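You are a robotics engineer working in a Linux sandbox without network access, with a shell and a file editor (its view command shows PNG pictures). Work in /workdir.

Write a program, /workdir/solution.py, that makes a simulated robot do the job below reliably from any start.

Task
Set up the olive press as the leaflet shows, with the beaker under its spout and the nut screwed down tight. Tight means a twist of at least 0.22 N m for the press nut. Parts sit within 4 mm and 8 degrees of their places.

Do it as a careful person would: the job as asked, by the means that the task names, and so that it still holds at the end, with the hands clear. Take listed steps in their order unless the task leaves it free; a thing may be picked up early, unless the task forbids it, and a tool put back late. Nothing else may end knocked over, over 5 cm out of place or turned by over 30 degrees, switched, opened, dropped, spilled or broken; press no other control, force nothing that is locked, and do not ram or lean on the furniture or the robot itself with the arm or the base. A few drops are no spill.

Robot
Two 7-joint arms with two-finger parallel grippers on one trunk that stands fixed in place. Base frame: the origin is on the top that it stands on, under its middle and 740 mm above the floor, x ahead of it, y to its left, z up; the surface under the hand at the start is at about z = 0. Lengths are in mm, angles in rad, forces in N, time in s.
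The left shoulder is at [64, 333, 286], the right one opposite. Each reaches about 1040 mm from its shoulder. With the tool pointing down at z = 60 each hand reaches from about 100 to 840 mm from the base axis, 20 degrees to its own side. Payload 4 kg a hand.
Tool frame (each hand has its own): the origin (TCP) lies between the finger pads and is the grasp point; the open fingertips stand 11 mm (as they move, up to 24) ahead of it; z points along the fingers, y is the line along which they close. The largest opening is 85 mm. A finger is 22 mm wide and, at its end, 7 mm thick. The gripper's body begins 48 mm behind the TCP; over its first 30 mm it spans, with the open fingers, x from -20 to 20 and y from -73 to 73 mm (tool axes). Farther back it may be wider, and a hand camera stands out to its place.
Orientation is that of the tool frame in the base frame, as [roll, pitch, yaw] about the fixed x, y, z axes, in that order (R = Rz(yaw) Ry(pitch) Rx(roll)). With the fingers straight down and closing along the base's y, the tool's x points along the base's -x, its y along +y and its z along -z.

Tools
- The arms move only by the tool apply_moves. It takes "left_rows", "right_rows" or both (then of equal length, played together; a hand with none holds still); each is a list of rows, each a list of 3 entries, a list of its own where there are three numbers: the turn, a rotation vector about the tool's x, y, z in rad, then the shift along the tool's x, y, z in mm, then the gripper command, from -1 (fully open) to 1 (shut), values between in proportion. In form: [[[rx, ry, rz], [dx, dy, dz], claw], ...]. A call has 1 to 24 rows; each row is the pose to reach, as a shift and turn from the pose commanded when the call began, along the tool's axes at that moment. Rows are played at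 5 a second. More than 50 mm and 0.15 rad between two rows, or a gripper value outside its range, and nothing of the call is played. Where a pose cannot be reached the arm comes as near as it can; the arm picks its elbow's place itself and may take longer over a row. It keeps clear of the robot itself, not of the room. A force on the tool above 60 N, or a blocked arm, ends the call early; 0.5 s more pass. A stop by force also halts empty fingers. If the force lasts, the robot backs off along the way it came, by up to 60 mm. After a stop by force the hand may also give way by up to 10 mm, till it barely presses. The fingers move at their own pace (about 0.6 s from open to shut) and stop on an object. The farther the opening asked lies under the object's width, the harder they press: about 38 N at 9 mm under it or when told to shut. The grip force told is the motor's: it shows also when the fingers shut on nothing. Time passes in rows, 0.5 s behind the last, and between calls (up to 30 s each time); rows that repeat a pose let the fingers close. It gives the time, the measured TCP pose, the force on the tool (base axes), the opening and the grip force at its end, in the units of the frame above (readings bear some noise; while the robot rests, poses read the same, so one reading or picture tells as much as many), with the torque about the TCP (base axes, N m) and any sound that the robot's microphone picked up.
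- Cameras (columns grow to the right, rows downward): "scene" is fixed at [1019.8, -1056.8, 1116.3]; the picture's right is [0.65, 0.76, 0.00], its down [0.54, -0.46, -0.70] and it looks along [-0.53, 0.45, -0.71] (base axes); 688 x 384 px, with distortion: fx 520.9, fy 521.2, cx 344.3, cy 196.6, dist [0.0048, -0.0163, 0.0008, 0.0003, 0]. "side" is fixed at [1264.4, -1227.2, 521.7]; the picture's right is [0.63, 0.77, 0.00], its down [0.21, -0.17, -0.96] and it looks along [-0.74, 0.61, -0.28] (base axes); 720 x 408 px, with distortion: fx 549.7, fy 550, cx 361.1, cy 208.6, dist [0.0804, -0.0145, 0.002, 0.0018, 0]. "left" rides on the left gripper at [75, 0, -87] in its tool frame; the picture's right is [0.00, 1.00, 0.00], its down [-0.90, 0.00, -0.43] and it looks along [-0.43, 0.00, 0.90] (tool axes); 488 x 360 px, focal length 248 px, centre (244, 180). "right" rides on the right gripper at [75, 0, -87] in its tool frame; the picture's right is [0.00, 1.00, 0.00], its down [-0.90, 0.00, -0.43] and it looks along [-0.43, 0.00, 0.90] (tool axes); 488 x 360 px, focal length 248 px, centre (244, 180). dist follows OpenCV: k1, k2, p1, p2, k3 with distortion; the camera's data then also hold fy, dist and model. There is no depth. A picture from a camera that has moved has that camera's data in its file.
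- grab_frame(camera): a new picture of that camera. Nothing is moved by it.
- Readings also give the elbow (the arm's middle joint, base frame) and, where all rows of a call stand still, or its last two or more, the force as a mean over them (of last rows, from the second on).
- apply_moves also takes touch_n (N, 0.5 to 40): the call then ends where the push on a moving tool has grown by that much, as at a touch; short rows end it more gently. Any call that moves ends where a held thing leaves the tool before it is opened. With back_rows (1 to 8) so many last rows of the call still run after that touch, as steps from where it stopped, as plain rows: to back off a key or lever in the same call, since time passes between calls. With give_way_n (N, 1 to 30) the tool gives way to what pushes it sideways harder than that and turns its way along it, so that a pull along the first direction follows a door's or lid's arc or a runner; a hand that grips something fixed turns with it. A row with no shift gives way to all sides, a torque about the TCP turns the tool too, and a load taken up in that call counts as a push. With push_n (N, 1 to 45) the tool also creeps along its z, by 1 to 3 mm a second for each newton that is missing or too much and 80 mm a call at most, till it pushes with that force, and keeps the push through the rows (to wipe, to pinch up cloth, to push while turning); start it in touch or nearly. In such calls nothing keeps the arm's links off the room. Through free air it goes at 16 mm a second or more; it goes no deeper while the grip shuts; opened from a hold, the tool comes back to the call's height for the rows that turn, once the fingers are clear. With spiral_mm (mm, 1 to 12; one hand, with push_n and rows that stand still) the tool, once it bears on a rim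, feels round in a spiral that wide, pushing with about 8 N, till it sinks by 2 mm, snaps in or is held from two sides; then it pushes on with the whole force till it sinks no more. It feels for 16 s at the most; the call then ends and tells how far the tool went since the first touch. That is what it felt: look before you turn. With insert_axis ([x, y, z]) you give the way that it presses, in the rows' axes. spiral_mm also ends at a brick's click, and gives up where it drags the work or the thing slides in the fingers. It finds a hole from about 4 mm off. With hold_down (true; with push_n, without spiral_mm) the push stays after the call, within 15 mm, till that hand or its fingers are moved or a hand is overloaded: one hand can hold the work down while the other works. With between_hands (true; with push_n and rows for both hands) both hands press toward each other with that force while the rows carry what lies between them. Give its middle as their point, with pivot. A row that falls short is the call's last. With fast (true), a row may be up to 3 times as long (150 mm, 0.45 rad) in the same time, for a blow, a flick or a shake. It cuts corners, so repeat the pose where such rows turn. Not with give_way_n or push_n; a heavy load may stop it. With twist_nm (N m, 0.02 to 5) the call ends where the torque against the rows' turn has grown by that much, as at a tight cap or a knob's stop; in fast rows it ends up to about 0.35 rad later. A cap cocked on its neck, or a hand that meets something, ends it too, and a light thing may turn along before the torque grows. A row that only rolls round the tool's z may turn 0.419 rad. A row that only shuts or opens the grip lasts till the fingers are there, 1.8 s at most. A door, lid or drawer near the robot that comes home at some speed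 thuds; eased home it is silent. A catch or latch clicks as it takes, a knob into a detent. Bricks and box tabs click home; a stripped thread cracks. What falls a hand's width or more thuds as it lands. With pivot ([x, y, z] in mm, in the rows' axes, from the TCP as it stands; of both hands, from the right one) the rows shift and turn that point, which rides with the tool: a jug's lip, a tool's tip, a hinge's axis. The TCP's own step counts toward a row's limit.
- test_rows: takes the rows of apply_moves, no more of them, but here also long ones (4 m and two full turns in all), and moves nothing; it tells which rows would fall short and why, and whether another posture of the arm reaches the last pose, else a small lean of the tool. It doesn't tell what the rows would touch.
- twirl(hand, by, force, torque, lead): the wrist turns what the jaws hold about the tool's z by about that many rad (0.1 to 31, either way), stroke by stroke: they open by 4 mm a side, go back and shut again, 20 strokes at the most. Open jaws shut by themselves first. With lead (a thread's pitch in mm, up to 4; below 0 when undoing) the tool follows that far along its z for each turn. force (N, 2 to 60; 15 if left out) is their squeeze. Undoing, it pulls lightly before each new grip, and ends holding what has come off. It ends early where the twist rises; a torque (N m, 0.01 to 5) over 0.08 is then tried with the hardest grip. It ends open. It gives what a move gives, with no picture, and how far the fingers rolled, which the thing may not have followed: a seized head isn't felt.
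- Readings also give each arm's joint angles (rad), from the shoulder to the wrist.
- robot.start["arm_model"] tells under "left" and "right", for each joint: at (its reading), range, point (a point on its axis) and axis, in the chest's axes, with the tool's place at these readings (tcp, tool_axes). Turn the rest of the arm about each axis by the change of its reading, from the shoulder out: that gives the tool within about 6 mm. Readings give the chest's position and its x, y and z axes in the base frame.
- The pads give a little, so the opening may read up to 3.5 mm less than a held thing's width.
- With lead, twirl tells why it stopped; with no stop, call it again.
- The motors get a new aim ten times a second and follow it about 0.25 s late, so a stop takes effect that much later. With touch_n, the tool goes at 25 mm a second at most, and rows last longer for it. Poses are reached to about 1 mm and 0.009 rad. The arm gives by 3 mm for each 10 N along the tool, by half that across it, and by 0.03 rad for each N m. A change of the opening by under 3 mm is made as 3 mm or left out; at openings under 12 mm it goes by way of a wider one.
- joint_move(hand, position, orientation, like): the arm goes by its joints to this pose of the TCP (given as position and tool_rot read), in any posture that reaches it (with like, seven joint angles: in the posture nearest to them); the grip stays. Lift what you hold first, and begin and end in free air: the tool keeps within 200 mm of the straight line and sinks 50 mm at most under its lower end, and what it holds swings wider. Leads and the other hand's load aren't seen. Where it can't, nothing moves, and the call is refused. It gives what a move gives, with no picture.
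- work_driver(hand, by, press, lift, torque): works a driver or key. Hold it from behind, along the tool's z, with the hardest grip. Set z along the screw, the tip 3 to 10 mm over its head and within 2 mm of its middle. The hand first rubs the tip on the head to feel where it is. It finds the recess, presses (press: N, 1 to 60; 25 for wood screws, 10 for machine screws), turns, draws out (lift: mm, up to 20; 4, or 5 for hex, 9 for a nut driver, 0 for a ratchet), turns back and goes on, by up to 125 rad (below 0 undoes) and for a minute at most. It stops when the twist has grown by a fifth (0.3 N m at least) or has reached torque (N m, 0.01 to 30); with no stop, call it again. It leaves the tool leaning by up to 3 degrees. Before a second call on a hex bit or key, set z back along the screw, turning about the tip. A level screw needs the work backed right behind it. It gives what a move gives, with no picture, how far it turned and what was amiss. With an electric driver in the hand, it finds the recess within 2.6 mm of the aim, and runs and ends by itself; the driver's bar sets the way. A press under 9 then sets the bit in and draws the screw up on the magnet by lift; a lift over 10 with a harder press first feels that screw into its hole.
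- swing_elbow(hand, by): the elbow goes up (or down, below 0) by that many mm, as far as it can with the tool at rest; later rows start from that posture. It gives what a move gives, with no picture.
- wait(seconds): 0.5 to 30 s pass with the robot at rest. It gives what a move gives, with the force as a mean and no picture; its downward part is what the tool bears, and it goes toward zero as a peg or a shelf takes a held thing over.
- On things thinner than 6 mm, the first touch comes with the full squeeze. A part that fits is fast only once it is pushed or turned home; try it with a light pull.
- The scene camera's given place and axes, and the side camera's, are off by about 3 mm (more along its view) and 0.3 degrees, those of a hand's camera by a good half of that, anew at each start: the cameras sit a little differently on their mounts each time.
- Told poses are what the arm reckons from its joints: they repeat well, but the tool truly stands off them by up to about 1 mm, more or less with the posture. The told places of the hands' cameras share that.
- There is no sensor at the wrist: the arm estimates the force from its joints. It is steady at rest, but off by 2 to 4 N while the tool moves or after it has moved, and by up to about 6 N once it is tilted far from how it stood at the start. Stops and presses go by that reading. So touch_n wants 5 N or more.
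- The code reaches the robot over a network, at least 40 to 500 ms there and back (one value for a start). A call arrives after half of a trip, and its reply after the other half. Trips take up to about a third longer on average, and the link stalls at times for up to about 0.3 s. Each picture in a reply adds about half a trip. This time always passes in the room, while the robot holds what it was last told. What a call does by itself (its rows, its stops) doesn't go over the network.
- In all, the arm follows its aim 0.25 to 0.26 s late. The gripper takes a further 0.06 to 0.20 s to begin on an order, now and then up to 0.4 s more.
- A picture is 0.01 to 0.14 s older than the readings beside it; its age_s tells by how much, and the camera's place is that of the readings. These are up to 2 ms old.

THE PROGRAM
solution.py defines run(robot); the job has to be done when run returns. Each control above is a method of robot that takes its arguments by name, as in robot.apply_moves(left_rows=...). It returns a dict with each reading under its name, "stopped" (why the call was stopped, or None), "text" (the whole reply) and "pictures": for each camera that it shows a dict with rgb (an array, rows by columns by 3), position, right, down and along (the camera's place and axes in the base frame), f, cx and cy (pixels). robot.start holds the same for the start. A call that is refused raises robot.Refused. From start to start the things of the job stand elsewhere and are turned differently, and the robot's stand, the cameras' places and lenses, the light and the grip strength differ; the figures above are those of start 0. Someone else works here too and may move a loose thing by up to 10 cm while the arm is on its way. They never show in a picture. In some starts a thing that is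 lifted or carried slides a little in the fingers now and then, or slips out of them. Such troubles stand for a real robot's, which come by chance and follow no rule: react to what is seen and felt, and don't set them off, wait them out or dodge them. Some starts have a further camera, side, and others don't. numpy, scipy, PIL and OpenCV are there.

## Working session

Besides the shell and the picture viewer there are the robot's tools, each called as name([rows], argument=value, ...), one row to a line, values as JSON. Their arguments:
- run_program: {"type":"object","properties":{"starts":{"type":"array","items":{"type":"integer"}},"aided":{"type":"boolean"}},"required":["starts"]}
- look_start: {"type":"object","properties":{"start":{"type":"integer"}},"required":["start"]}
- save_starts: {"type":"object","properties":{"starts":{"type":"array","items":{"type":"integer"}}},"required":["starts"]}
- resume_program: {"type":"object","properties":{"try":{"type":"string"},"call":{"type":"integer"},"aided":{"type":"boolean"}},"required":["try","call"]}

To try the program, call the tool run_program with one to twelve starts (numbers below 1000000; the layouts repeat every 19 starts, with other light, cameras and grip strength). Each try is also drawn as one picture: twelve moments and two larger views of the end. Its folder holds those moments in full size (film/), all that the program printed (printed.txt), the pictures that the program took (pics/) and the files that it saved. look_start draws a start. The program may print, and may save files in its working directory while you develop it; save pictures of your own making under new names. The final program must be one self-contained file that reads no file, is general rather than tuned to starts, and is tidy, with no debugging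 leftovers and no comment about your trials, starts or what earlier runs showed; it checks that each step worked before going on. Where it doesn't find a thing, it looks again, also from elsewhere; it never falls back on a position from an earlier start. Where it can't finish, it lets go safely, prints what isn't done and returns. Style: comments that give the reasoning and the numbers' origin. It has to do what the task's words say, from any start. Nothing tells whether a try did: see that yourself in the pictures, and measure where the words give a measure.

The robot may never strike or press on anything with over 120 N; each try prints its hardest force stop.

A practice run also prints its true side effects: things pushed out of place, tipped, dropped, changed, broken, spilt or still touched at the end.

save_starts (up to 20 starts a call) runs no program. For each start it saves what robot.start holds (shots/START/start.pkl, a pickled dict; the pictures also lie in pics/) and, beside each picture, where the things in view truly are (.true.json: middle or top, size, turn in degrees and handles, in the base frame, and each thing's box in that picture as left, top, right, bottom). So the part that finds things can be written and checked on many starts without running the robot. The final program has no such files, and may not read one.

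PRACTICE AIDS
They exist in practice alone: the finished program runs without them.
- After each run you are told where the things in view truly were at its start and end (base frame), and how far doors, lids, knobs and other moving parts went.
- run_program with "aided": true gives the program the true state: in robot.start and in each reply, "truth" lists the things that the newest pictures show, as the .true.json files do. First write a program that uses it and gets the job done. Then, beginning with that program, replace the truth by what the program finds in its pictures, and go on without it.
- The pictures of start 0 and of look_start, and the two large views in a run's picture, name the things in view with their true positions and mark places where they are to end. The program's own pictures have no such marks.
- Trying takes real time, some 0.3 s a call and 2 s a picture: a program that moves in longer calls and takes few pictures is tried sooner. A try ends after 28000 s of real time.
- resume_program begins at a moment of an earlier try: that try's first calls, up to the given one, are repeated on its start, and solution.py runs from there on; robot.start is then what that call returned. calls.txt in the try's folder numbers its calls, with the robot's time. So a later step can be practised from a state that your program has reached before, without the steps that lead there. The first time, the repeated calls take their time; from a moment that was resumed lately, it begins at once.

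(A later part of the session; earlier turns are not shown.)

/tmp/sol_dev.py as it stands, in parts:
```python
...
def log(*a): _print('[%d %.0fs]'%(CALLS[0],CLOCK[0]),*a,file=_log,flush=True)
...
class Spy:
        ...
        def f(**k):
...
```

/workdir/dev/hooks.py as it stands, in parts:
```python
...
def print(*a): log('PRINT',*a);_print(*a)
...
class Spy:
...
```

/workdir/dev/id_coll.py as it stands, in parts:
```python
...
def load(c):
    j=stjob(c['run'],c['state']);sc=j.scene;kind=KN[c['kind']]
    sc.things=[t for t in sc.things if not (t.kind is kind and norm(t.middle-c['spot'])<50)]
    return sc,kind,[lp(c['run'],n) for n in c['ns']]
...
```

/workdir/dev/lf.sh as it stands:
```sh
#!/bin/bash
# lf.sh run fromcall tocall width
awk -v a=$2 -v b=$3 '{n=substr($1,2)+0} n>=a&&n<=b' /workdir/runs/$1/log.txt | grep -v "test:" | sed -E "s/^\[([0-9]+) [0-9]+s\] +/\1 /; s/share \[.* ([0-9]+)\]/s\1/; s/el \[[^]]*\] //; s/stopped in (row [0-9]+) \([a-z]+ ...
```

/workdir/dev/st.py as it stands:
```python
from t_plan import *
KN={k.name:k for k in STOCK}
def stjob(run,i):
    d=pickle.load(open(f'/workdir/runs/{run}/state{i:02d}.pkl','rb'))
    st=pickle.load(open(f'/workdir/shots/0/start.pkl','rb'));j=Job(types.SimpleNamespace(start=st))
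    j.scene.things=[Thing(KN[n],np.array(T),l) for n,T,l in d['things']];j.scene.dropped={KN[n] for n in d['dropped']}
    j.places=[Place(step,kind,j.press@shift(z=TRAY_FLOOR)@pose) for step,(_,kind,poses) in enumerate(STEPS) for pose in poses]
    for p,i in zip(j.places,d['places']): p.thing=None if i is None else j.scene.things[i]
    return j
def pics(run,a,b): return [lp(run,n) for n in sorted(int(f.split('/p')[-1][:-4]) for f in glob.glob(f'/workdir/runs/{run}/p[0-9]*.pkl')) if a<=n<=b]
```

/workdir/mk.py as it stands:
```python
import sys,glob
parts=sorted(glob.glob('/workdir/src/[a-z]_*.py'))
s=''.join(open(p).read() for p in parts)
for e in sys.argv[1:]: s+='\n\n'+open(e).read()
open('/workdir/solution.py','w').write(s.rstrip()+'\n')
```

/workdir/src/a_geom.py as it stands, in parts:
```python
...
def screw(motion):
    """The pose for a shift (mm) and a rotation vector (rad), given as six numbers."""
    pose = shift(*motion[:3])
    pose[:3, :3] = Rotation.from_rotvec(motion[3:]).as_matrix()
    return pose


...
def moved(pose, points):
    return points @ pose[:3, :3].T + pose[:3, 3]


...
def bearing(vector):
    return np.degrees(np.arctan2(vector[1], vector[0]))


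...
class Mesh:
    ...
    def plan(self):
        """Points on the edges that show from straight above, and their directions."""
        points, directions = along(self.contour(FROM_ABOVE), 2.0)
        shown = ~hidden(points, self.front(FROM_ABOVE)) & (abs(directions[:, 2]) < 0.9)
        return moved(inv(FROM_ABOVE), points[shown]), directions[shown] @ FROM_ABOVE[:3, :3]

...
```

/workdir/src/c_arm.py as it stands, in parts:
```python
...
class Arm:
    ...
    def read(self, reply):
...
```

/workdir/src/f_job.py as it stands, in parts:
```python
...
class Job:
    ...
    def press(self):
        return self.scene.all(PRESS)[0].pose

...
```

run_program(starts=[81,82,83,84,85,86])

```text
start 81: the program ran to its end; ended at 1231 s after 739 calls; force stops 0; side effects: none; picture: runs/034_start81/film.png
truly, at the start (base frame, mm): oil beaker middle [219.0, -747.0, 23.0], turned 100.0 degrees; filled press mat middle [420.0, -498.0, 12.0], turned 97.0 degrees; filled press mat middle [432.0, -702.0, 12.0], turned 104.0 degrees; basket half middle [193.0, -555.0, 40.0], turned 87.0 degrees; basket staple middle [301.0, -507.0, 37.0], turned 107.0 degrees; half plate middle [430.0, -100.0, 16.0], turned 101.0 degrees; basket half middle [219.0, -68.0, 40.0], turned 96.0 degrees; basket staple middle [284.0, -453.0, 37.0], turned 107.0 degrees; half plate middle [443.0, 53.0, 16.0], turned 112.0 degrees; press block middle [324.0, -142.0, 12.0], turned 98.0 degrees; press block middle [325.0, -82.0, 12.0], turned 94.0 degrees; press block middle [327.0, -26.0, 12.0], turned 94.0 degrees; press block middle [330.0, 43.0, 12.0], turned 113.0 degrees; thrust disc middle [296.0, -636.0, 9.0], turned 102.0 degrees; press nut middle [276.0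, 120.0, 11.0], turned -166.0 degrees; staple rest middle [292.0, -480.0, 20.0], turned 107.0 degrees
truly, at the end (base frame, mm): oil beaker middle [374.0, -299.0, 39.0], turned 100.0 degrees; filled press mat middle [246.0, -299.0, 87.0], turned 111.0 degrees; filled press mat middle [246.0, -300.0, 110.0], turned 44.0 degrees; basket half middle [283.0, -300.0, 115.0], turned -91.0 degrees; basket staple middle [246.0, -216.0, 140.0], turned -91.0 degrees; half plate middle [214.0, -300.0, 137.0], turned 90.0 degrees; basket half middle [207.0, -298.0, 115.0], turned 90.0 degrees; basket staple middle [244.0, -381.0, 140.0], turned 90.0 degrees; half plate middle [276.0, -299.0, 137.0], turned -90.0 degrees; press block middle [246.0, -331.0, 145.0], turned 90.0 degrees; press block middle [213.0, -300.0, 169.0], turned -179.0 degrees; press block middle [277.0, -297.0, 169.0], turned 180.0 degrees; press block middle [245.0, -269.0, 145.0], turned 90.0 degrees; thrust disc middle [246.0, -299.0, 190.0], turned -138.0 degrees; press nut middle [245.0, -300.0, 210.0], turned 161.0 degrees
The press is set up and its nut is tight.

start 82: the program ran to its end; ended at 1265 s after 738 calls; force stops 0; side effects: none; picture: runs/034_start82/film.png
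truly, at the start (base frame, mm): oil beaker middle [171.0, -681.0, 23.0], turned 79.0 degrees; filled press mat middle [428.0, -492.0, 12.0], turned 97.0 degrees; filled press mat middle [431.0, -673.0, 12.0], turned 92.0 degrees; basket half middle [185.0, -530.0, 40.0], turned 85.0 degrees; basket staple middle [286.0, -573.0, 37.0], turned 97.0 degrees; half plate middle [448.0, -102.0, 16.0], turned 94.0 degrees; basket half middle [141.0, -104.0, 40.0], turned 61.0 degrees; basket staple middle [280.0, -518.0, 37.0], turned 97.0 degrees; half plate middle [454.0, 91.0, 16.0], turned 92.0 degrees; press block middle [319.0, -134.0, 12.0], turned 72.0 degrees; press block middle [299.0, -66.0, 12.0], turned 81.0 degrees; press block middle [302.0, -7.0, 12.0], turned 91.0 degrees; press block middle [303.0, 47.0, 12.0], turned 92.0 degrees; thrust disc middle [273.0, -718.0, 9.0], turned 101.0 degrees; press nut middle [293.0, 108.0, 11.0], turned 166.0 degrees; staple rest middle [283.0, -545.0, 20.0], turned 97.0 degrees
truly, at the end (base frame, mm): oil beaker middle [373.0, -300.0, 39.0], turned -161.0 degrees; filled press mat middle [246.0, -300.0, 110.0], turned 112.0 degrees; filled press mat middle [246.0, -300.0, 87.0], turned 46.0 degrees; basket half middle [282.0, -300.0, 115.0], turned -90.0 degrees; basket staple middle [244.0, -217.0, 140.0], turned -91.0 degrees; half plate middle [213.0, -300.0, 137.0], turned 90.0 degrees; basket half middle [207.0, -300.0, 115.0], turned 90.0 degrees; basket staple middle [245.0, -383.0, 140.0], turned 89.0 degrees; half plate middle [274.0, -300.0, 137.0], turned -90.0 degrees; press block middle [247.0, -270.0, 145.0], turned 90.0 degrees; press block middle [247.0, -331.0, 145.0], turned 90.0 degrees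; press block middle [214.0, -299.0, 169.0], turned -180.0 degrees; press block middle [276.0, -299.0, 169.0], turned 180.0 degrees; thrust disc middle [246.0, -300.0, 190.0], turned -48.0 degrees; press nut middle [245.0, -300.0, 210.0], turned -31.0 degrees; staple rest middle [283.0, -545.0, 20.0], turned 97.0 degrees
The press is set up and its nut is tight.

start 83: the program ran to its end; ended at 1739 s after 995 calls; force stops 0; side effects: none; picture: runs/034_start83/film.png
truly, at the start (base frame, mm): oil beaker middle [206.0, -689.0, 23.0], turned 73.0 degrees; filled press mat middle [419.0, -496.0, 12.0], turned 87.0 degrees; filled press mat middle [426.0, -705.0, 12.0], turned 96.0 degrees; basket half middle [195.0, -515.0, 40.0], turned 93.0 degrees; basket staple middle [307.0, -541.0, 37.0], turned 97.0 degrees; half plate middle [454.0, -93.0, 16.0], turned 102.0 degrees; basket half middle [159.0, -48.0, 40.0], turned 91.0 degrees; basket staple middle [300.0, -485.0, 37.0], turned 97.0 degrees; half plate middle [455.0, 82.0, 16.0], turned 79.0 degrees; press block middle [294.0, -133.0, 12.0], turned 75.0 degrees; press block middle [337.0, -64.0, 12.0], turned 91.0 degrees; press block middle [341.0, -11.0, 12.0], turned 101.0 degrees; press block middle [319.0, 46.0, 12.0], turned 92.0 degrees; thrust disc middle [304.0, -715.0, 9.0], turned 90.0 degrees; press nut middle [239.0, 129.0, 11.0], turned -146.0 degrees; staple rest middle [303.0, -513.0, 20.0], turned 97.0 degrees
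truly, at the end (base frame, mm): oil beaker middle [374.0, -300.0, 39.0], turned -152.0 degrees; filled press mat middle [245.0, -298.0, 109.0], turned 98.0 degrees; filled press mat middle [246.0, -299.0, 87.0], turned 35.0 degrees; basket half middle [282.0, -299.0, 115.0], turned -90.0 degrees; basket staple middle [245.0, -215.0, 140.0], turned -92.0 degrees; half plate middle [214.0, -300.0, 137.0], turned 90.0 degrees; basket half middle [207.0, -298.0, 115.0], turned 90.0 degrees; basket staple middle [244.0, -381.0, 140.0], turned 89.0 degrees; half plate middle [276.0, -299.0, 137.0], turned -90.0 degrees; press block middle [276.0, -298.0, 169.0], turned -180.0 degrees; press block middle [214.0, -298.0, 169.0], turned 180.0 degrees; press block middle [247.0, -331.0, 145.0], turned 90.0 degrees; press block middle [245.0, -270.0, 145.0], turned 90.0 degrees; thrust disc middle [246.0, -301.0, 190.0], turned -105.0 degrees; press nut middle [245.0, -300.0, 210.0], turned 148.0 degrees
Setback: the staple catches on something.
Setback: the fingers did not close on the half plate.
Setback: the right arm did not arrive (stopped in row 6 (right hand): the held thing left the tool; the commanded pose is now the measured one).
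The press is set up and its nut is tight.

start 84: the program ran to its end; ended at 1139 s after 699 calls; force stops 0; side effects: none; picture: runs/034_start84/film.png
truly, at the start (base frame, mm): oil beaker middle [65.0, -743.0, 23.0], turned 88.0 degrees; filled press mat middle [440.0, -573.0, 12.0], turned 92.0 degrees; filled press mat middle [435.0, -736.0, 12.0], turned 85.0 degrees; basket half middle [142.0, -599.0, 40.0], turned 85.0 degrees; basket staple middle [313.0, -572.0, 37.0], turned 95.0 degrees; half plate middle [451.0, -160.0, 16.0], turned 91.0 degrees; basket half middle [156.0, -106.0, 40.0], turned 77.0 degrees; basket staple middle [308.0, -516.0, 37.0], turned 95.0 degrees; half plate middle [440.0, 13.0, 16.0], turned 99.0 degrees; press block middle [303.0, -203.0, 12.0], turned 102.0 degrees; press block middle [281.0, -127.0, 12.0], turned 68.0 degrees; press block middle [319.0, -71.0, 12.0], turned 90.0 degrees; press block middle [288.0, -11.0, 12.0], turned 77.0 degrees; thrust disc middle [302.0, -778.0, 9.0], turned 94.0 degrees; press nut middle [226.0, 99.0, 11.0], turned 149.0 degrees; staple rest middle [311.0, -544.0, 20.0], turned 95.0 degrees
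truly, at the end (base frame, mm): oil beaker middle [374.0, -349.0, 39.0], turned 88.0 degrees; filled press mat middle [246.0, -350.0, 110.0], turned 46.0 degrees; filled press mat middle [246.0, -350.0, 87.0], turned 24.0 degrees; basket half middle [282.0, -350.0, 115.0], turned -90.0 degrees; basket staple middle [246.0, -267.0, 140.0], turned -92.0 degrees; half plate middle [275.0, -349.0, 137.0], turned -90.0 degrees; basket half middle [208.0, -348.0, 115.0], turned 89.0 degrees; basket staple middle [244.0, -431.0, 140.0], turned 88.0 degrees; half plate middle [214.0, -349.0, 137.0], turned 90.0 degrees; press block middle [214.0, -351.0, 169.0], turned -179.0 degrees; press block middle [245.0, -380.0, 145.0], turned 90.0 degrees; press block middle [276.0, -349.0, 169.0], turned -180.0 degrees; press block middle [246.0, -318.0, 145.0], turned 90.0 degrees; thrust disc middle [245.0, -350.0, 190.0], turned -56.0 degrees; press nut middle [245.0, -350.0, 210.0], turned -31.0 degrees; staple rest middle [311.0, -544.0, 20.0], turned 95.0 degrees
The press is set up and its nut is tight.

start 85: the program ran to its end; ended at 1191 s after 758 calls; force stops 0; side effects: none; picture: runs/034_start85/film.png
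truly, at the start (base frame, mm): oil beaker middle [178.0, -737.0, 23.0], turned 64.0 degrees; filled press mat middle [437.0, -536.0, 12.0], turned 99.0 degrees; filled press mat middle [432.0, -734.0, 12.0], turned 85.0 degrees; basket half middle [173.0, -568.0, 40.0], turned 95.0 degrees; basket staple middle [296.0, -620.0, 37.0], turned 81.0 degrees; half plate middle [461.0, -134.0, 16.0], turned 96.0 degrees; basket half middle [119.0, -144.0, 40.0], turned 105.0 degrees; basket staple middle [305.0, -564.0, 37.0], turned 81.0 degrees; half plate middle [442.0, 35.0, 16.0], turned 81.0 degrees; press block middle [278.0, -187.0, 12.0], turned 70.0 degrees; press block middle [237.0, -123.0, 12.0], turned 85.0 degrees; press block middle [248.0, -57.0, 12.0], turned 88.0 degrees; press block middle [306.0, -15.0, 12.0], turned 90.0 degrees; thrust disc middle [279.0, -746.0, 9.0], turned 99.0 degrees; press nut middle [285.0, 62.0, 11.0], turned -154.0 degrees; staple rest middle [300.0, -592.0, 20.0], turned 81.0 degrees
truly, at the end (base frame, mm): oil beaker middle [374.0, -349.0, 39.0], turned 62.0 degrees; filled press mat middle [247.0, -351.0, 110.0], turned 113.0 degrees; filled press mat middle [246.0, -351.0, 87.0], turned 24.0 degrees; basket half middle [282.0, -349.0, 115.0], turned -90.0 degrees; basket staple middle [244.0, -267.0, 140.0], turned -87.0 degrees; half plate middle [276.0, -350.0, 137.0], turned -90.0 degrees; basket half middle [207.0, -350.0, 115.0], turned 90.0 degrees; basket staple middle [245.0, -433.0, 140.0], turned 91.0 degrees; half plate middle [214.0, -349.0, 137.0], turned 90.0 degrees; press block middle [276.0, -350.0, 169.0], turned 0.0 degrees; press block middle [214.0, -350.0, 169.0], turned 1.0 degrees;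 press block middle [245.0, -381.0, 145.0], turned 90.0 degrees; press block middle [245.0, -319.0, 145.0], turned 90.0 degrees; thrust disc middle [244.0, -350.0, 190.0], turned -50.0 degrees; press nut middle [245.0, -350.0, 210.0], turned 148.0 degrees; staple rest middle [300.0, -592.0, 20.0], turned 81.0 degrees
Setback: the basket half or something near it has been moved.
The press is set up and its nut is tight.

start 86: the program ran to its end; ended at 1160 s after 738 calls; force stops 0; side effects: none; picture: runs/034_start86/film.png
truly, at the start (base frame, mm): oil beaker middle [171.0, -694.0, 23.0], turned 80.0 degrees; filled press mat middle [433.0, -492.0, 12.0], turned 102.0 degrees; filled press mat middle [410.0, -705.0, 12.0], turned 99.0 degrees; basket half middle [174.0, -523.0, 40.0], turned 75.0 degrees; basket staple middle [307.0, -525.0, 37.0], turned 98.0 degrees; half plate middle [448.0, -112.0, 16.0], turned 96.0 degrees; basket half middle [174.0, -80.0, 40.0], turned 77.0 degrees; basket staple middle [300.0, -470.0, 37.0], turned 98.0 degrees; half plate middle [453.0, 82.0, 16.0], turned 75.0 degrees; press block middle [352.0, -118.0, 12.0], turned 89.0 degrees; press block middle [325.0, -70.0, 12.0], turned 97.0 degrees; press block middle [307.0, -18.0, 12.0], turned 98.0 degrees; press block middle [333.0, 37.0, 12.0], turned 98.0 degrees; thrust disc middle [269.0, -687.0, 9.0], turned 91.0 degrees; press nut middle [301.0, 110.0, 11.0], turned 161.0 degrees; staple rest middle [303.0, -498.0, 20.0], turned 98.0 degrees
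truly, at the end (base frame, mm): oil beaker middle [373.0, -300.0, 39.0], turned -161.0 degrees; filled press mat middle [245.0, -303.0, 87.0], turned 117.0 degrees; filled press mat middle [246.0, -301.0, 110.0], turned 53.0 degrees; basket half middle [283.0, -299.0, 115.0], turned -90.0 degrees; basket staple middle [245.0, -216.0, 140.0], turned -91.0 degrees; half plate middle [214.0, -300.0, 137.0], turned 90.0 degrees; basket half middle [208.0, -299.0, 115.0], turned 91.0 degrees; basket staple middle [245.0, -382.0, 140.0], turned -91.0 degrees; half plate middle [276.0, -300.0, 137.0], turned -90.0 degrees; press block middle [246.0, -269.0, 145.0], turned 90.0 degrees; press block middle [246.0, -331.0, 145.0], turned 90.0 degrees; press block middle [276.0, -297.0, 169.0], turned -180.0 degrees; press block middle [214.0, -299.0, 169.0], turned -180.0 degrees; thrust disc middle [246.0, -300.0, 190.0], turned -74.0 degrees; press nut middle [245.0, -300.0, 210.0], turned 136.0 degrees
The press is set up and its nut is tight.
```

```bash
cd /workdir && cp solution.py solution_034.py && cp -r src src_034 && ls runs/034_start86 runs/034_start86/film | head -40 && cat runs/034_start83/printed.txt
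```

```text
runs/034_start86:
calls.txt
film
film.png
pics
printed.txt
solution.py

runs/034_start86/film:
00_0s.png
01_36s.png
02_71s.png
03_121s.png
04_199s.png
05_282s.png
06_391s.png
07_541s.png
08_704s.png
09_868s.png
10_1017s.png
11_1160s.png
Setback: the staple catches on something.
Setback: the fingers did not close on the half plate.
Setback: the right arm did not arrive (stopped in row 6 (right hand): the held thing left the tool; the commanded pose is now the measured one).
The press is set up and its nut is tight.
```

View /workdir/runs/034_start86/film.png

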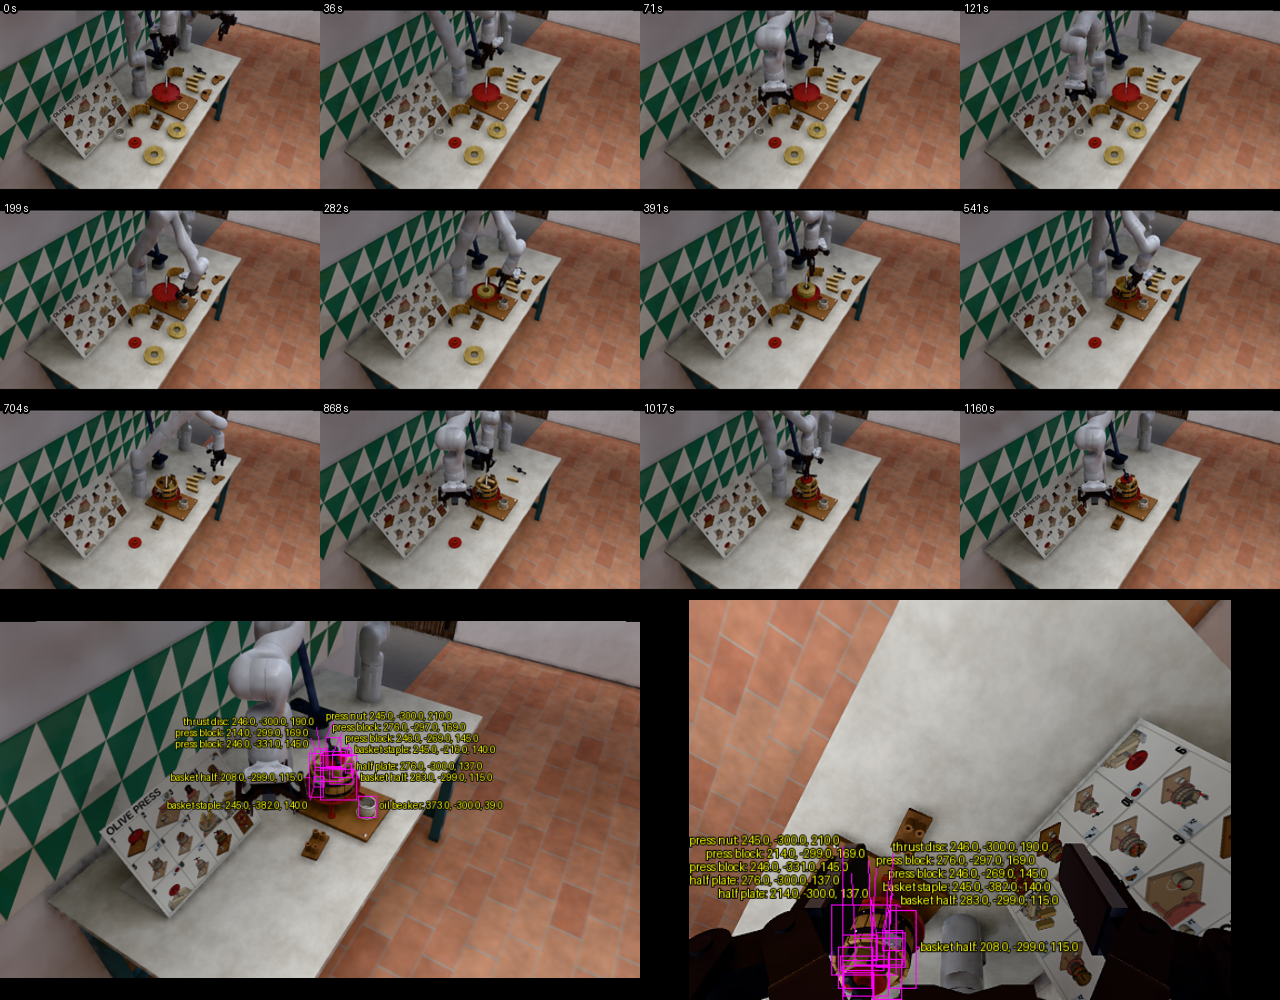

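```bash
cd /workdir && export OMP_NUM_THREADS=1 PYTHONPATH=$PYTHONPATH:dev && cat > dev/t_err.py <<'E'
from st import *
import re,os,collections
NM={'beaker':'oil beaker','mat':'filled press mat','basket half':'basket half','staple':'basket staple','half plate':'half plate','block':'press block','thrust disc':'thrust disc','nut':'press nut'}
R=collections.defaultdict(list)
for d in sorted(glob.glob('runs/0[23]*_*')):
    T=sorted((int(f.split('/t')[-1][:-4]),f) for f in glob.glob(d+'/t[0-9]*.pkl'))
    if not T or not os.path.exists(d+'/state00.pkl'): continue
    L=open(d+'/log.txt').read();j=stjob(d[5:],0);press=j.press
    c0=np.array([245,-300 if press[1,3]>-325 else -350.]);R['press'].append(np.r_[press[:2,3]-c0,bearing(press[:,0]),0,0])
    for m in re.finditer(r'\[(\d+) \d+s\]   inspect ([a-z ]+) fresh \[([^\]]*)\] misfit ([\d.]+) share \[[^\]]*\] ?(SECOND)?',L):
        c=int(m[1]);k=KN[m[2]];v=np.array(m[3].split(),float);P=press@screw(np.r_[v[:3],np.radians(v[3:])]);mid=moved(P,k.mesh.middle)
        if float(m[4])>3: continue
        tr=[t for n,f in T if c-25<=n<=c for t in pickle.load(open(f,'rb')) if t['name']==NM[k.name] and norm(np.array(t['centre'])-mid)<10]
        if not tr: continue
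        pl=min((p for p in j.places if p.kind is k),key=lambda p:norm(moved(p.pose,k.mesh.middle)-mid));goal=moved(pl.pose,k.mesh.middle)[:2]-press[:2,3]+c0
        t=np.array(tr[-1]['centre'])
        R[k.name+' %d'%pl.step+(' 2nd' if m[5] else '')].append(np.r_[mid[:2]-t[:2],t[:2]-goal,float(m[4])])
for k,v in sorted(R.items()):
    v=np.array(v);print('%-22s n%3d meas-true mean'%(k,len(v)),v[:,:2].mean(0),'sd',v[:,:2].std(0),'| true-goal mean',v[:,2:4].mean(0),'sd',v[:,2:4].std(0),'max %.1f'%norm(v[:,2:4],axis=1).max(),'| misfit mean %.1f'%v[:,4].mean())
E
python3 dev/t_err.py
```

```text
Traceback (most recent call last):
  File "/workdir/dev/t_err.py", line 8, in <module>
    L=open(d+'/log.txt').read();j=stjob(d[5:],0);press=j.press
                                  ~~~~~^^^^^^^^^
  File "/workdir/dev/st.py", line 6, in stjob
    j.scene.things=[Thing(KN[n],np.array(T),l) for n,T,l in d['things']];j.scene.dropped={KN[n] for n in d['dropped']}
                                                                                                         ~^^^^^^^^^^^
KeyError: 'dropped'
```

```bash
cd /workdir && export OMP_NUM_THREADS=1 PYTHONPATH=$PYTHONPATH:dev && sed -i "s/for n in d\['dropped'\]}/for n in d.get('dropped',[])}/" dev/st.py && python3 dev/t_err.py
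```

```text
Traceback (most recent call last):
  File "/workdir/dev/t_err.py", line 8, in <module>
    L=open(d+'/log.txt').read();j=stjob(d[5:],0);press=j.press
                                  ~~~~~^^^^^^^^^
  File "/workdir/dev/st.py", line 8, in stjob
    for p,i in zip(j.places,d['places']): p.thing=None if i is None else j.scene.things[i]
                            ~^^^^^^^^^^
KeyError: 'places'
```

```bash
cd /workdir && export OMP_NUM_THREADS=1 PYTHONPATH=$PYTHONPATH:dev && sed -i "s/zip(j.places,d\['places'\])/zip(j.places,d.get('places',[]))/" dev/st.py && sed -i "s#runs/0\[23\]\*_\*')#runs/02[5-9]_*')+glob.glob('runs/03*_*')#" dev/t_err.py && python3 dev/t_err.py
```

```text
basket half 3          n 65 meas-true mean [-0.2 -0. ] sd [0.7 0.5] | true-goal mean [0.2 0.2] sd [0.7 0.6] max 2.1 | misfit mean 1.1
basket half 3 2nd      n 67 meas-true mean [-0.2  0.1] sd [0.6 0.5] | true-goal mean [0.2 0.1] sd [0.6 0.6] max 2.0 | misfit mean 1.4
beaker 0               n 57 meas-true mean [-0.4 -0.2] sd [0.7 0.6] | true-goal mean [0.6 0.2] sd [0.6 0.6] max 2.5 | misfit mean 1.2
beaker 0 2nd           n109 meas-true mean [-0.3 -0. ] sd [0.5 0.5] | true-goal mean [0.7 0. ] sd [0.7 0.7] max 2.5 | misfit mean 1.6
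block 6                n 25 meas-true mean [-0.1  0.1] sd [0.5 0.4] | true-goal mean [1.4 0. ] sd [0.6 0.3] max 2.3 | misfit mean 1.4
block 6 2nd            n 14 meas-true mean [-0.1 -0.1] sd [0.6 0.4] | true-goal mean [1.2 0. ] sd [0.7 0.4] max 2.3 | misfit mean 1.7
block 7                n 23 meas-true mean [ 0.  -0.1] sd [0.7 0.5] | true-goal mean [-0.1  0.8] sd [0.5 0.7] max 2.0 | misfit mean 1.1
block 7 2nd            n 12 meas-true mean [-0.1  0.1] sd [0.3 0.4] | true-goal mean [0.2 0.6] sd [0.6 1.1] max 2.2 | misfit mean 1.6
half plate 5           n 27 meas-true mean [-0.1  0. ] sd [0.7 0.4] | true-goal mean [-0.1  0.1] sd [0.7 0.5] max 2.4 | misfit mean 1.0
half plate 5 2nd       n 23 meas-true mean [0.1 0.2] sd [0.6 0.4] | true-goal mean [0.  0.1] sd [0.8 0.5] max 2.6 | misfit mean 1.3
mat 1                  n 28 meas-true mean [-0.5 -0.3] sd [0.7 0.4] | true-goal mean [1.  0.4] sd [0.8 1. ] max 2.2 | misfit mean 1.4
mat 1 2nd              n 16 meas-true mean [-0.3 -0.3] sd [0.5 0.4] | true-goal mean [0.8 0.2] sd [0.6 1.1] max 2.2 | misfit mean 1.9
mat 2                  n 15 meas-true mean [-0.4 -0.3] sd [0.5 0.4] | true-goal mean [ 0.9 -0.1] sd [0.7 1. ] max 2.8 | misfit mean 1.2
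mat 2 2nd              n 32 meas-true mean [-0.3 -0.2] sd [0.5 0.4] | true-goal mean [0.7 0.5] sd [0.7 1.1] max 2.2 | misfit mean 1.8
nut 9                  n 11 meas-true mean [0.  0.2] sd [0.5 0.2] | true-goal mean [0. 0.] sd [0. 0.] max 0.0 | misfit mean 0.5
press                  n 38 meas-true mean [-0.2 -0.1] sd [0.6 0.3] | true-goal mean [0. 0.] sd [0.1 0. ] max 0.3 | misfit mean 0.0
staple 4               n 33 meas-true mean [0.  0.2] sd [0.7 0.9] | true-goal mean [-0.1  0.2] sd [0.8 1. ] max 2.8 | misfit mean 1.1
staple 4 2nd           n 27 meas-true mean [-0.3  0.4] sd [0.6 1.1] | true-goal mean [-0.2 -0.2] sd [0.7 0.8] max 1.9 | misfit mean 1.8
thrust disc 8          n 14 meas-true mean [-0.   0.1] sd [0.6 0.4] | true-goal mean [0.1 0. ] sd [0.3 0.4] max 1.0 | misfit mean 0.5
thrust disc 8 2nd      n  5 meas-true mean [-0.2 -0.2] sd [0.5 0.6] | true-goal mean [0.2 0. ] sd [0.4 0. ] max 1.0 | misfit mean 0.8
```

```bash
cd /workdir && cat > dev/x_truth.py <<'E'
# ---- dev only: logs the true places of the parts in the press whenever they change
_TR={}
_g=Spy.__getattr__
def _ga(s,n):
    f=_g(s,n)
    def g(**k):
        out=f(**k)
        if n=='grab_frame' and 'truth' in out:
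            pickle.dump(out['truth'],open('t%03d.pkl'%CALLS[0],'wb'))
            for t in out['truth']:
                if 'centre' not in t or 'leaflet' in t['name'] or (_JOB[0].plan is not None and _JOB[0].plan.thing.kind.name.split()[-1] in t['name']): continue
                c=t['centre']
                if c[2]>30 and abs(c[0]-260)<130 and abs(c[1]+325)<130 or t.get('tilt',0)>3:
                    o=(t['name'],c,round(t['yaw']),t.get('tilt',0))
                    if str(o) not in _TR: _TR[str(o)]=1;log('  TRUTH',o)
        return out
    return g
Spy.__getattr__=_ga
_JOB=[None];_ji=Job.__init__
def _init(j,r): _JOB[0]=j;_ji(j,r)
Job.__init__=_init
E
python3 mk.py dev/hooks.py dev/x_truth.py
```

```text
(no output)
```

run_program(starts=[86,83], aided=true)

```text
start 86: the program ran to its end; ended at 4214 s after 2780 calls; force stops 0; side effects: none; picture: runs/035_start86/film.png
truly, at the start (base frame, mm): oil beaker middle [171.0, -694.0, 23.0], turned 80.0 degrees; filled press mat middle [433.0, -492.0, 12.0], turned 102.0 degrees; filled press mat middle [410.0, -705.0, 12.0], turned 99.0 degrees; basket half middle [174.0, -523.0, 40.0], turned 75.0 degrees; basket staple middle [307.0, -525.0, 37.0], turned 98.0 degrees; half plate middle [448.0, -112.0, 16.0], turned 96.0 degrees; basket half middle [174.0, -80.0, 40.0], turned 77.0 degrees; basket staple middle [300.0, -470.0, 37.0], turned 98.0 degrees; half plate middle [453.0, 82.0, 16.0], turned 75.0 degrees; press block middle [352.0, -118.0, 12.0], turned 89.0 degrees; press block middle [325.0, -70.0, 12.0], turned 97.0 degrees; press block middle [307.0, -18.0, 12.0], turned 98.0 degrees; press block middle [333.0, 37.0, 12.0], turned 98.0 degrees; thrust disc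 middle [269.0, -687.0, 9.0], turned 91.0 degrees; press nut middle [301.0, 110.0, 11.0], turned 161.0 degrees; staple rest middle [303.0, -498.0, 20.0], turned 98.0 degrees
truly, at the end (base frame, mm): oil beaker middle [374.0, -300.0, 39.0], turned -160.0 degrees; filled press mat middle [246.0, -301.0, 87.0], turned 116.0 degrees; filled press mat middle [246.0, -301.0, 110.0], turned 53.0 degrees; basket half middle [282.0, -298.0, 115.0], turned -90.0 degrees; basket staple middle [246.0, -216.0, 140.0], turned -88.0 degrees; half plate middle [448.0, -112.0, 16.0], turned 96.0 degrees; basket half middle [207.0, -298.0, 115.0], turned 89.0 degrees; basket staple middle [244.0, -380.0, 140.0], turned 91.0 degrees; half plate middle [453.0, 82.0, 16.0], turned 75.0 degrees; press block middle [352.0, -118.0, 12.0], turned 89.0 degrees; press block middle [325.0, -70.0, 12.0], turned 97.0 degrees; press block middle [307.0, -18.0, 12.0], turned 98.0 degrees; press block middle [333.0, 37.0, 12.0], turned 98.0 degrees; thrust disc middle [269.0, -687.0, 9.0], turned 91.0 degrees; press nut middle [301.0, 110.0, 11.0], turned 161.0 degrees
Setback: the staple catches on something.
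Setback: the staple is not where it was put.
Setback: no staple is in sight.
Setback: no staple is in sight.
Setback: no staple is in sight.
Setback: no staple is in sight.
Setback: no staple is in sight.
Setback: no staple is in sight.
Setback: no staple is in sight.
Setback: no staple is in sight.
Setback: no staple is in sight.
Setback: no staple is in sight.
Stopped: the staple could not be brought to its place. Not done: staples, half plates, lower blocks, upper blocks, thrust disc, nut, tightening.

start 83: the program ran to its end; ended at 1647 s after 922 calls; force stops 0; side effects: none; picture: runs/035_start83/film.png
truly, at the start (base frame, mm): oil beaker middle [206.0, -689.0, 23.0], turned 73.0 degrees; filled press mat middle [419.0, -496.0, 12.0], turned 87.0 degrees; filled press mat middle [426.0, -705.0, 12.0], turned 96.0 degrees; basket half middle [195.0, -515.0, 40.0], turned 93.0 degrees; basket staple middle [307.0, -541.0, 37.0], turned 97.0 degrees; half plate middle [454.0, -93.0, 16.0], turned 102.0 degrees; basket half middle [159.0, -48.0, 40.0], turned 91.0 degrees; basket staple middle [300.0, -485.0, 37.0], turned 97.0 degrees; half plate middle [455.0, 82.0, 16.0], turned 79.0 degrees; press block middle [294.0, -133.0, 12.0], turned 75.0 degrees; press block middle [337.0, -64.0, 12.0], turned 91.0 degrees; press block middle [341.0, -11.0, 12.0], turned 101.0 degrees; press block middle [319.0, 46.0, 12.0], turned 92.0 degrees; thrust disc middle [304.0, -715.0, 9.0], turned 90.0 degrees; press nut middle [239.0, 129.0, 11.0], turned -146.0 degrees; staple rest middle [303.0, -513.0, 20.0], turned 97.0 degrees
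truly, at the end (base frame, mm): oil beaker middle [374.0, -299.0, 39.0], turned -167.0 degrees; filled press mat middle [246.0, -299.0, 87.0], turned 79.0 degrees; filled press mat middle [247.0, -301.0, 110.0], turned -36.0 degrees; basket half middle [283.0, -300.0, 115.0], turned -90.0 degrees; basket staple middle [244.0, -217.0, 140.0], turned -90.0 degrees; half plate middle [214.0, -300.0, 137.0], turned 90.0 degrees; basket half middle [207.0, -299.0, 115.0], turned 90.0 degrees; basket staple middle [246.0, -382.0, 140.0], turned 91.0 degrees; half plate middle [276.0, -299.0, 137.0], turned -90.0 degrees; press block middle [214.0, -298.0, 169.0], turned -180.0 degrees; press block middle [276.0, -298.0, 169.0], turned -179.0 degrees; press block middle [247.0, -331.0, 145.0], turned 90.0 degrees; press block middle [246.0, -269.0, 145.0], turned 90.0 degrees; thrust disc middle [246.0, -300.0, 190.0], turned 136.0 degrees; press nut middle [245.0, -300.0, 210.0], turned 165.0 degrees
Setback: the right arm did not arrive (stopped in row 7 (right hand): the held thing left the tool; the commanded pose is now the measured one).
Setback: the mat has slid too far for the hand to get in with it.
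Setback: the mat has slid too far for the hand to get in with it.
Setback: the mat has slid too far for the hand to get in with it.
The press is set up and its nut is tight.
```

```bash
cd /workdir && python3 mk.py && dev/lf.sh 035_start86 380 640 200 | head -70; ls runs/035_start86 | grep -E "^o(4|5)[0-9][0-9]_" | tr '\n' ' '
```

```text
393 inspect staple fresh [1.2 85.9 118. 3.8 0.3 -1.5] misfit 2.4 s90 SECOND LOOK
393 STATE 8
394 plan staple right at [300.2 -468.8 14.2] lean -15 room 9.5/2.7 ease 21/16
408 held [-0.4 -0.4 -0.5 -0.4 0.1 0. ] s76 w 33.9
411 held [-0.5 -0.7 -0.6 -0.7 0.4 -0.1] s75 w 33.9
414 TRUTH ('basket half', [283.0, -301.0, 115.0], -90, 0)
414 held [-0.6 -1.3 -0.6 -2.6 0.4 -1.9] s71 w 33.9
421 TRUTH ('basket staple', [246.0, -217.0, 140.0], -92, 0)
421 TRUTH ('basket staple', [244.0, -383.0, 140.0], 88, 0)
433 inspect staple other [1.5 85.7 118.1 3.8 0.4 -1.2] misfit 2.4 s92 SECOND LOOK
448 inspect staple fresh [-1.9 -86.7 117.9 1. 8.7 178. ] misfit 3.0 s91 SECOND LOOK
448 STATE 9
449 plan staple FALLEN tilt5 w34 -> tilt0 right at [242.9 -386.8 117.9] lean 30 room 4.8/5.2 ease 20/13
460 TRUTH ('basket half', [282.0, -301.0, 115.0], -91, 0)
460 held [-1.3 -0.2 2.3 -0.1 -4.7 0.2] s98 w 33.9
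463 held [-2.1 0.6 2.9 -0.2 -4.7 0.1] s89 w 33.9
464 r 16 t9 [244.2 -391.5 198.6] F [-1.2 0.1 1.2] w 33.9 40.3 STOP row 13 force
467 held [-2. 0.6 2.9 -0.3 -4.8 0.2] s90 w 33.9
468 r 9 t9 [244.4 -394.7 198.4] F [-0.7 0.6 2.3] w 33.9 40.2 STOP row 5 force
471 held [-2. 0.6 2.9 -0.3 -4.7 0.2] s89 w 33.9
472 r 10 t9 [244.1 -389.1 198.6] F [-1.4 0.3 0.8] w 33.9 39.5 STOP row 7 force
473 PRINT Setback: the staple catches on something.
476 r 21 t9 [242.5 -389.6 199.6] F [-0.5 1.5 1.8] w 33.9 40.0 STOP row 15 force
484 TRUTH ('basket half', [283.0, -299.0, 115.0], -91, 0)
484 TRUTH ('basket staple', [247.0, -216.0, 140.0], -90, 0)
484 TRUTH ('basket half', [208.0, -299.0, 115.0], 89, 0)
484 TRUTH ('basket staple', [244.0, -389.0, 155.0], 91, 25)
499 inspect staple other [3. 85.1 119.3 2.1 -1.4 -0.8] misfit 3.1 s89 SECOND LOOK
514 PRINT Setback: the staple is not where it was put.
514 inspect LOST [65 59 62 65 63]
534 review 3 {'lacks': ['staple']}
534 suspects staple 3 [[250, -397, 178], [267, -473, 19], [392, -301, 47], [145, -377, 39], [411, -398, 26], [414, -203, 28]]
559 identify staple 3 [250. -397. 178.] False best shares [61 56 54 53]
579 identify staple 3 [267. -473. 19.] False best shares [67 62 61 61]
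599 identify staple 3 [392. -301. 47.] False best shares [58 56 55 55]
o402_rev.jpg o408_held.jpg o411_held.jpg o414_held.jpg o433_insp.jpg o448_insp.jpg o454_rev.jpg o460_held.jpg o463_held.jpg o467_held.jpg o471_held.jpg o499_insp.jpg o514_insp.jpg o559_ident.jpg o579_ident.jpg o599_ident.jpg 
```

```bash
cd /workdir && export OMP_NUM_THREADS=1 PYTHONPATH=$PYTHONPATH:dev && dev/lf.sh 035_start86 600 1000 200 | grep -E "TRUTH|suspects|Setback" | head -20; echo; dev/lf.sh 035_start83 150 480 190 | grep -v "^[0-9]* STATE" | head -70; cd runs/035_start86; python3 -c "
import cv2,numpy as np
ims=[cv2.imread(f)[:,:] for f in ['o448_insp.jpg','o460_held.jpg','o471_held.jpg','o514_insp.jpg']]
cv2.imwrite('/workdir/v/a.png',np.vstack([np.hstack(ims[:2]),np.hstack(ims[2:])]))"
```

```text
649 suspects staple 7 [[282, -318, 60], [415, -392, 18], [149, -385, 18]]
745 TRUTH ('basket half', [282.0, -298.0, 115.0], -91, 0)
745 TRUTH ('basket staple', [246.0, -216.0, 140.0], -88, 0)
745 TRUTH ('basket half', [207.0, -298.0, 115.0], 90, 0)
745 TRUTH ('basket staple', [244.0, -389.0, 155.0], 92, 27)
763 PRINT Setback: no staple is in sight.
803 suspects staple 3 [[267, -480, 19], [440, -181, 17], [391, -291, 23], [405, -400, 30]]
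817 TRUTH ('basket half', [282.0, -298.0, 115.0], -90, 0)
817 TRUTH ('basket half', [207.0, -298.0, 115.0], 89, 0)
817 TRUTH ('basket staple', [244.0, -386.0, 154.0], 92, 18)
911 suspects staple 7 [[378, -287, 38], [177, -419, 15], [427, -203, 24]]
962 TRUTH ('basket staple', [244.0, -380.0, 140.0], 91, 0)
975 PRINT Setback: no staple is in sight.

151 r 11 t9 [451.8 -481.7 49.1] F [-0.3 0.4 -0.1] w 0.0 17.8 STOP row 6 force
177 review 3 {'moved': [('mat', 4.8)]}
178 plan mat right at [415.9 -491.9 0.5] lean -30 room 20.0/3.4 ease 35/30
188 held [2.5 -0.8 0.9 -1. -7.9 -0.5] s92 w 39.2
188 PRINT Setback: the mat has slid too far for the hand to get in with it.
191 r 11 t9 [447.7 -508.4 32.2] F [-0.3 2.3 0.5] w 39.2 27.8 STOP row 11 force
222 plan mat right at [415.2 -491.4 0.7] lean 30 room 20.0/3.4 ease 25/8
235 held [-2.8 0.9 1.5 0.6 8.3 -3. ] s99 w 39.2
239 held [-2.7 0.8 1.7 0.6 8. -3.2] s93 w 39.2
243 held [-2.7 0.9 1.3 0.6 8.5 -3.2] s98 w 39.2
250 TRUTH ('filled press mat', [255.0, -297.0, 87.0], 79, 0)
263 inspect mat fresh [10.3 3.3 76.6 0. 0.1 14.9] misfit 10.9 s96 SECOND LOOK
274 TRUTH ('filled press mat', [246.0, -299.0, 87.0], 79, 0)
274 inspect mat fresh [0.6 0.6 76.4 -0. 0. -0.1] misfit 1.2 s97 
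275 plan mat right at [426.2 -705.7 0.1] lean 30 room 19.1/3.1 ease 29/14
289 held [-1.6 -0.9 0.9 -0.8 7.5 -0.1] s98 w 40.5
289 PRINT Setback: the mat has slid too far for the hand to get in with it.
319 plan mat right at [427.2 -705.2 0.3] lean -30 room 19.6/3.8 ease 44/36
329 held [1.8 1.4 -0. 1.6 -8.3 0.3] s82 w 40.5
334 held [1.8 1.3 -0.5 1.8 -9.3 -0.2] s88 w 40.5
334 PRINT Setback: the mat has slid too far for the hand to get in with it.
339 r 9 t9 [409.7 -672.6 30.5] F [-1.2 1.6 1.1] w 40.5 24.1 STOP row 9 force
369 plan mat right at [427. -706.1 0.6] lean 30 room 20.0/3.1 ease 25/10
379 held [-0.4 0.9 0.5 1.4 3.2 -0.6] s97 w 39.2
381 r 9 [467.2 -472.4 96.3] F [-0.8 -0.6 -1.3] w 38.0 26.3 
382 REFUSED joint_move it found no way there; nothing moved
383 r 10 [394.2 -358. 149.8] F [-1.5 1.2 -1.3] w 38.0 26.0 
384 REFUSED joint_move it found no way there; nothing moved
385 r 10 [292.7 -303.5 265.2] F [0.3 1.9 -0.9] w 37.5 25.4 
386 REFUSED joint_move it found no way there; nothing moved
387 r 0 {'seconds': 0.5} [293.1 -303.7 265.2] F [0.1 2. -1. ] w 37.5 25.7 
388 held [-3.8 0.3 5.3 0.2 9.7 -2.7] s97 w 37.5
389 r 24 t9 [291.5 -304.3 199.2] F [0.1 1.2 -0.2] w 37.5 25.9 
390 r 17 t9 [291. -304.6 136.8] F [-1.6 0.7 -0.5] w 37.5 25.4 
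391 r 0 {'seconds': 0.5} [291.2 -304.7 137. ] F [-1.8 0.5 -0.4] w 37.5 25.8 
392 held [-3.5 0.3 4.5 0.3 10.1 -2.6] s93 w 37.5
393 r 5 t9 [291.9 -304.5 133.6] F [-0.7 1.7 1.6] w 37.5 25.8 
394 r 1 [291.8 -304.5 132.8] F [-1.4 1.3 0.9] w 45.2 0.1 
395 r 7 [291.1 -304.7 165.2] F [0.1 1.8 -0.8] w 45.2 0.1 
396 r 6 [291.1 -304.5 249.2] F [0.6 1.4 0.4] w 45.2 0.0 
397 r 1 [291.2 -304.5 249.2] F [-0.1 1.4 0.5] w 85.2 0.1 
398 r 0 {'seconds': 0.5} [291.2 -304.5 249.2] F [-0.2 1.3 0.6] w 85.2 0.2 
399 TRUTH ('filled press mat', [256.0, -297.0, 110.0], -35, 0)
401 r 5 [267.2 -291. 292. ] F [-0.2 1.6 -0.4] w 85.2 0.0 
402 REFUSED joint_move it found no way there; nothing moved
403 r 6 [240.5 -278.9 317.4] F [0.6 0.3 0.3] w 85.2 0.1 
404 REFUSED joint_move it found no way there; nothing moved
405 r 0 {'seconds': 0.5} [240.5 -278.9 317.3] F [0.7 0.5 0.3] w 85.2 0.1 
408 r 5 [243.8 -289. 317.6] F [1.3 0.6 0.4] w 85.2 0.0 
414 inspect mat fresh [11.2 3.3 99.2 0.2 0.1 14.9] misfit 11.7 s89 SECOND LOOK
425 TRUTH ('filled press mat', [247.0, -301.0, 110.0], -36, 0)
439 inspect mat fresh [1.3 -0.7 99.6 0.1 -0.1 0.1] misfit 1.8 s88 SECOND LOOK
445 plan basket half left at [196.4 -48. 0.3] lean 32 room 20.0/7.9 ease 10/30
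457 held [-0.3 0.5 0.4 1.6 -0.1 -1. ] s95 w 10.0
461 held [-0.3 0.5 0.6 1.7 -0.2 -1. ] s95 w 10.0
465 held [-0.3 0.5 0.5 1.7 -0.1 -1. ] s95 w 10.0
472 TRUTH ('basket half', [207.0, -300.0, 115.0], 89, 0)
472 inspect basket half fresh [0.2 -0.2 75.3 0.1 0. 179.4] misfit 1.3 s96 
478 plan basket half right at [231.8 -512.2 0.1] lean 20 room 20.0/8.9 ease 5/24
```

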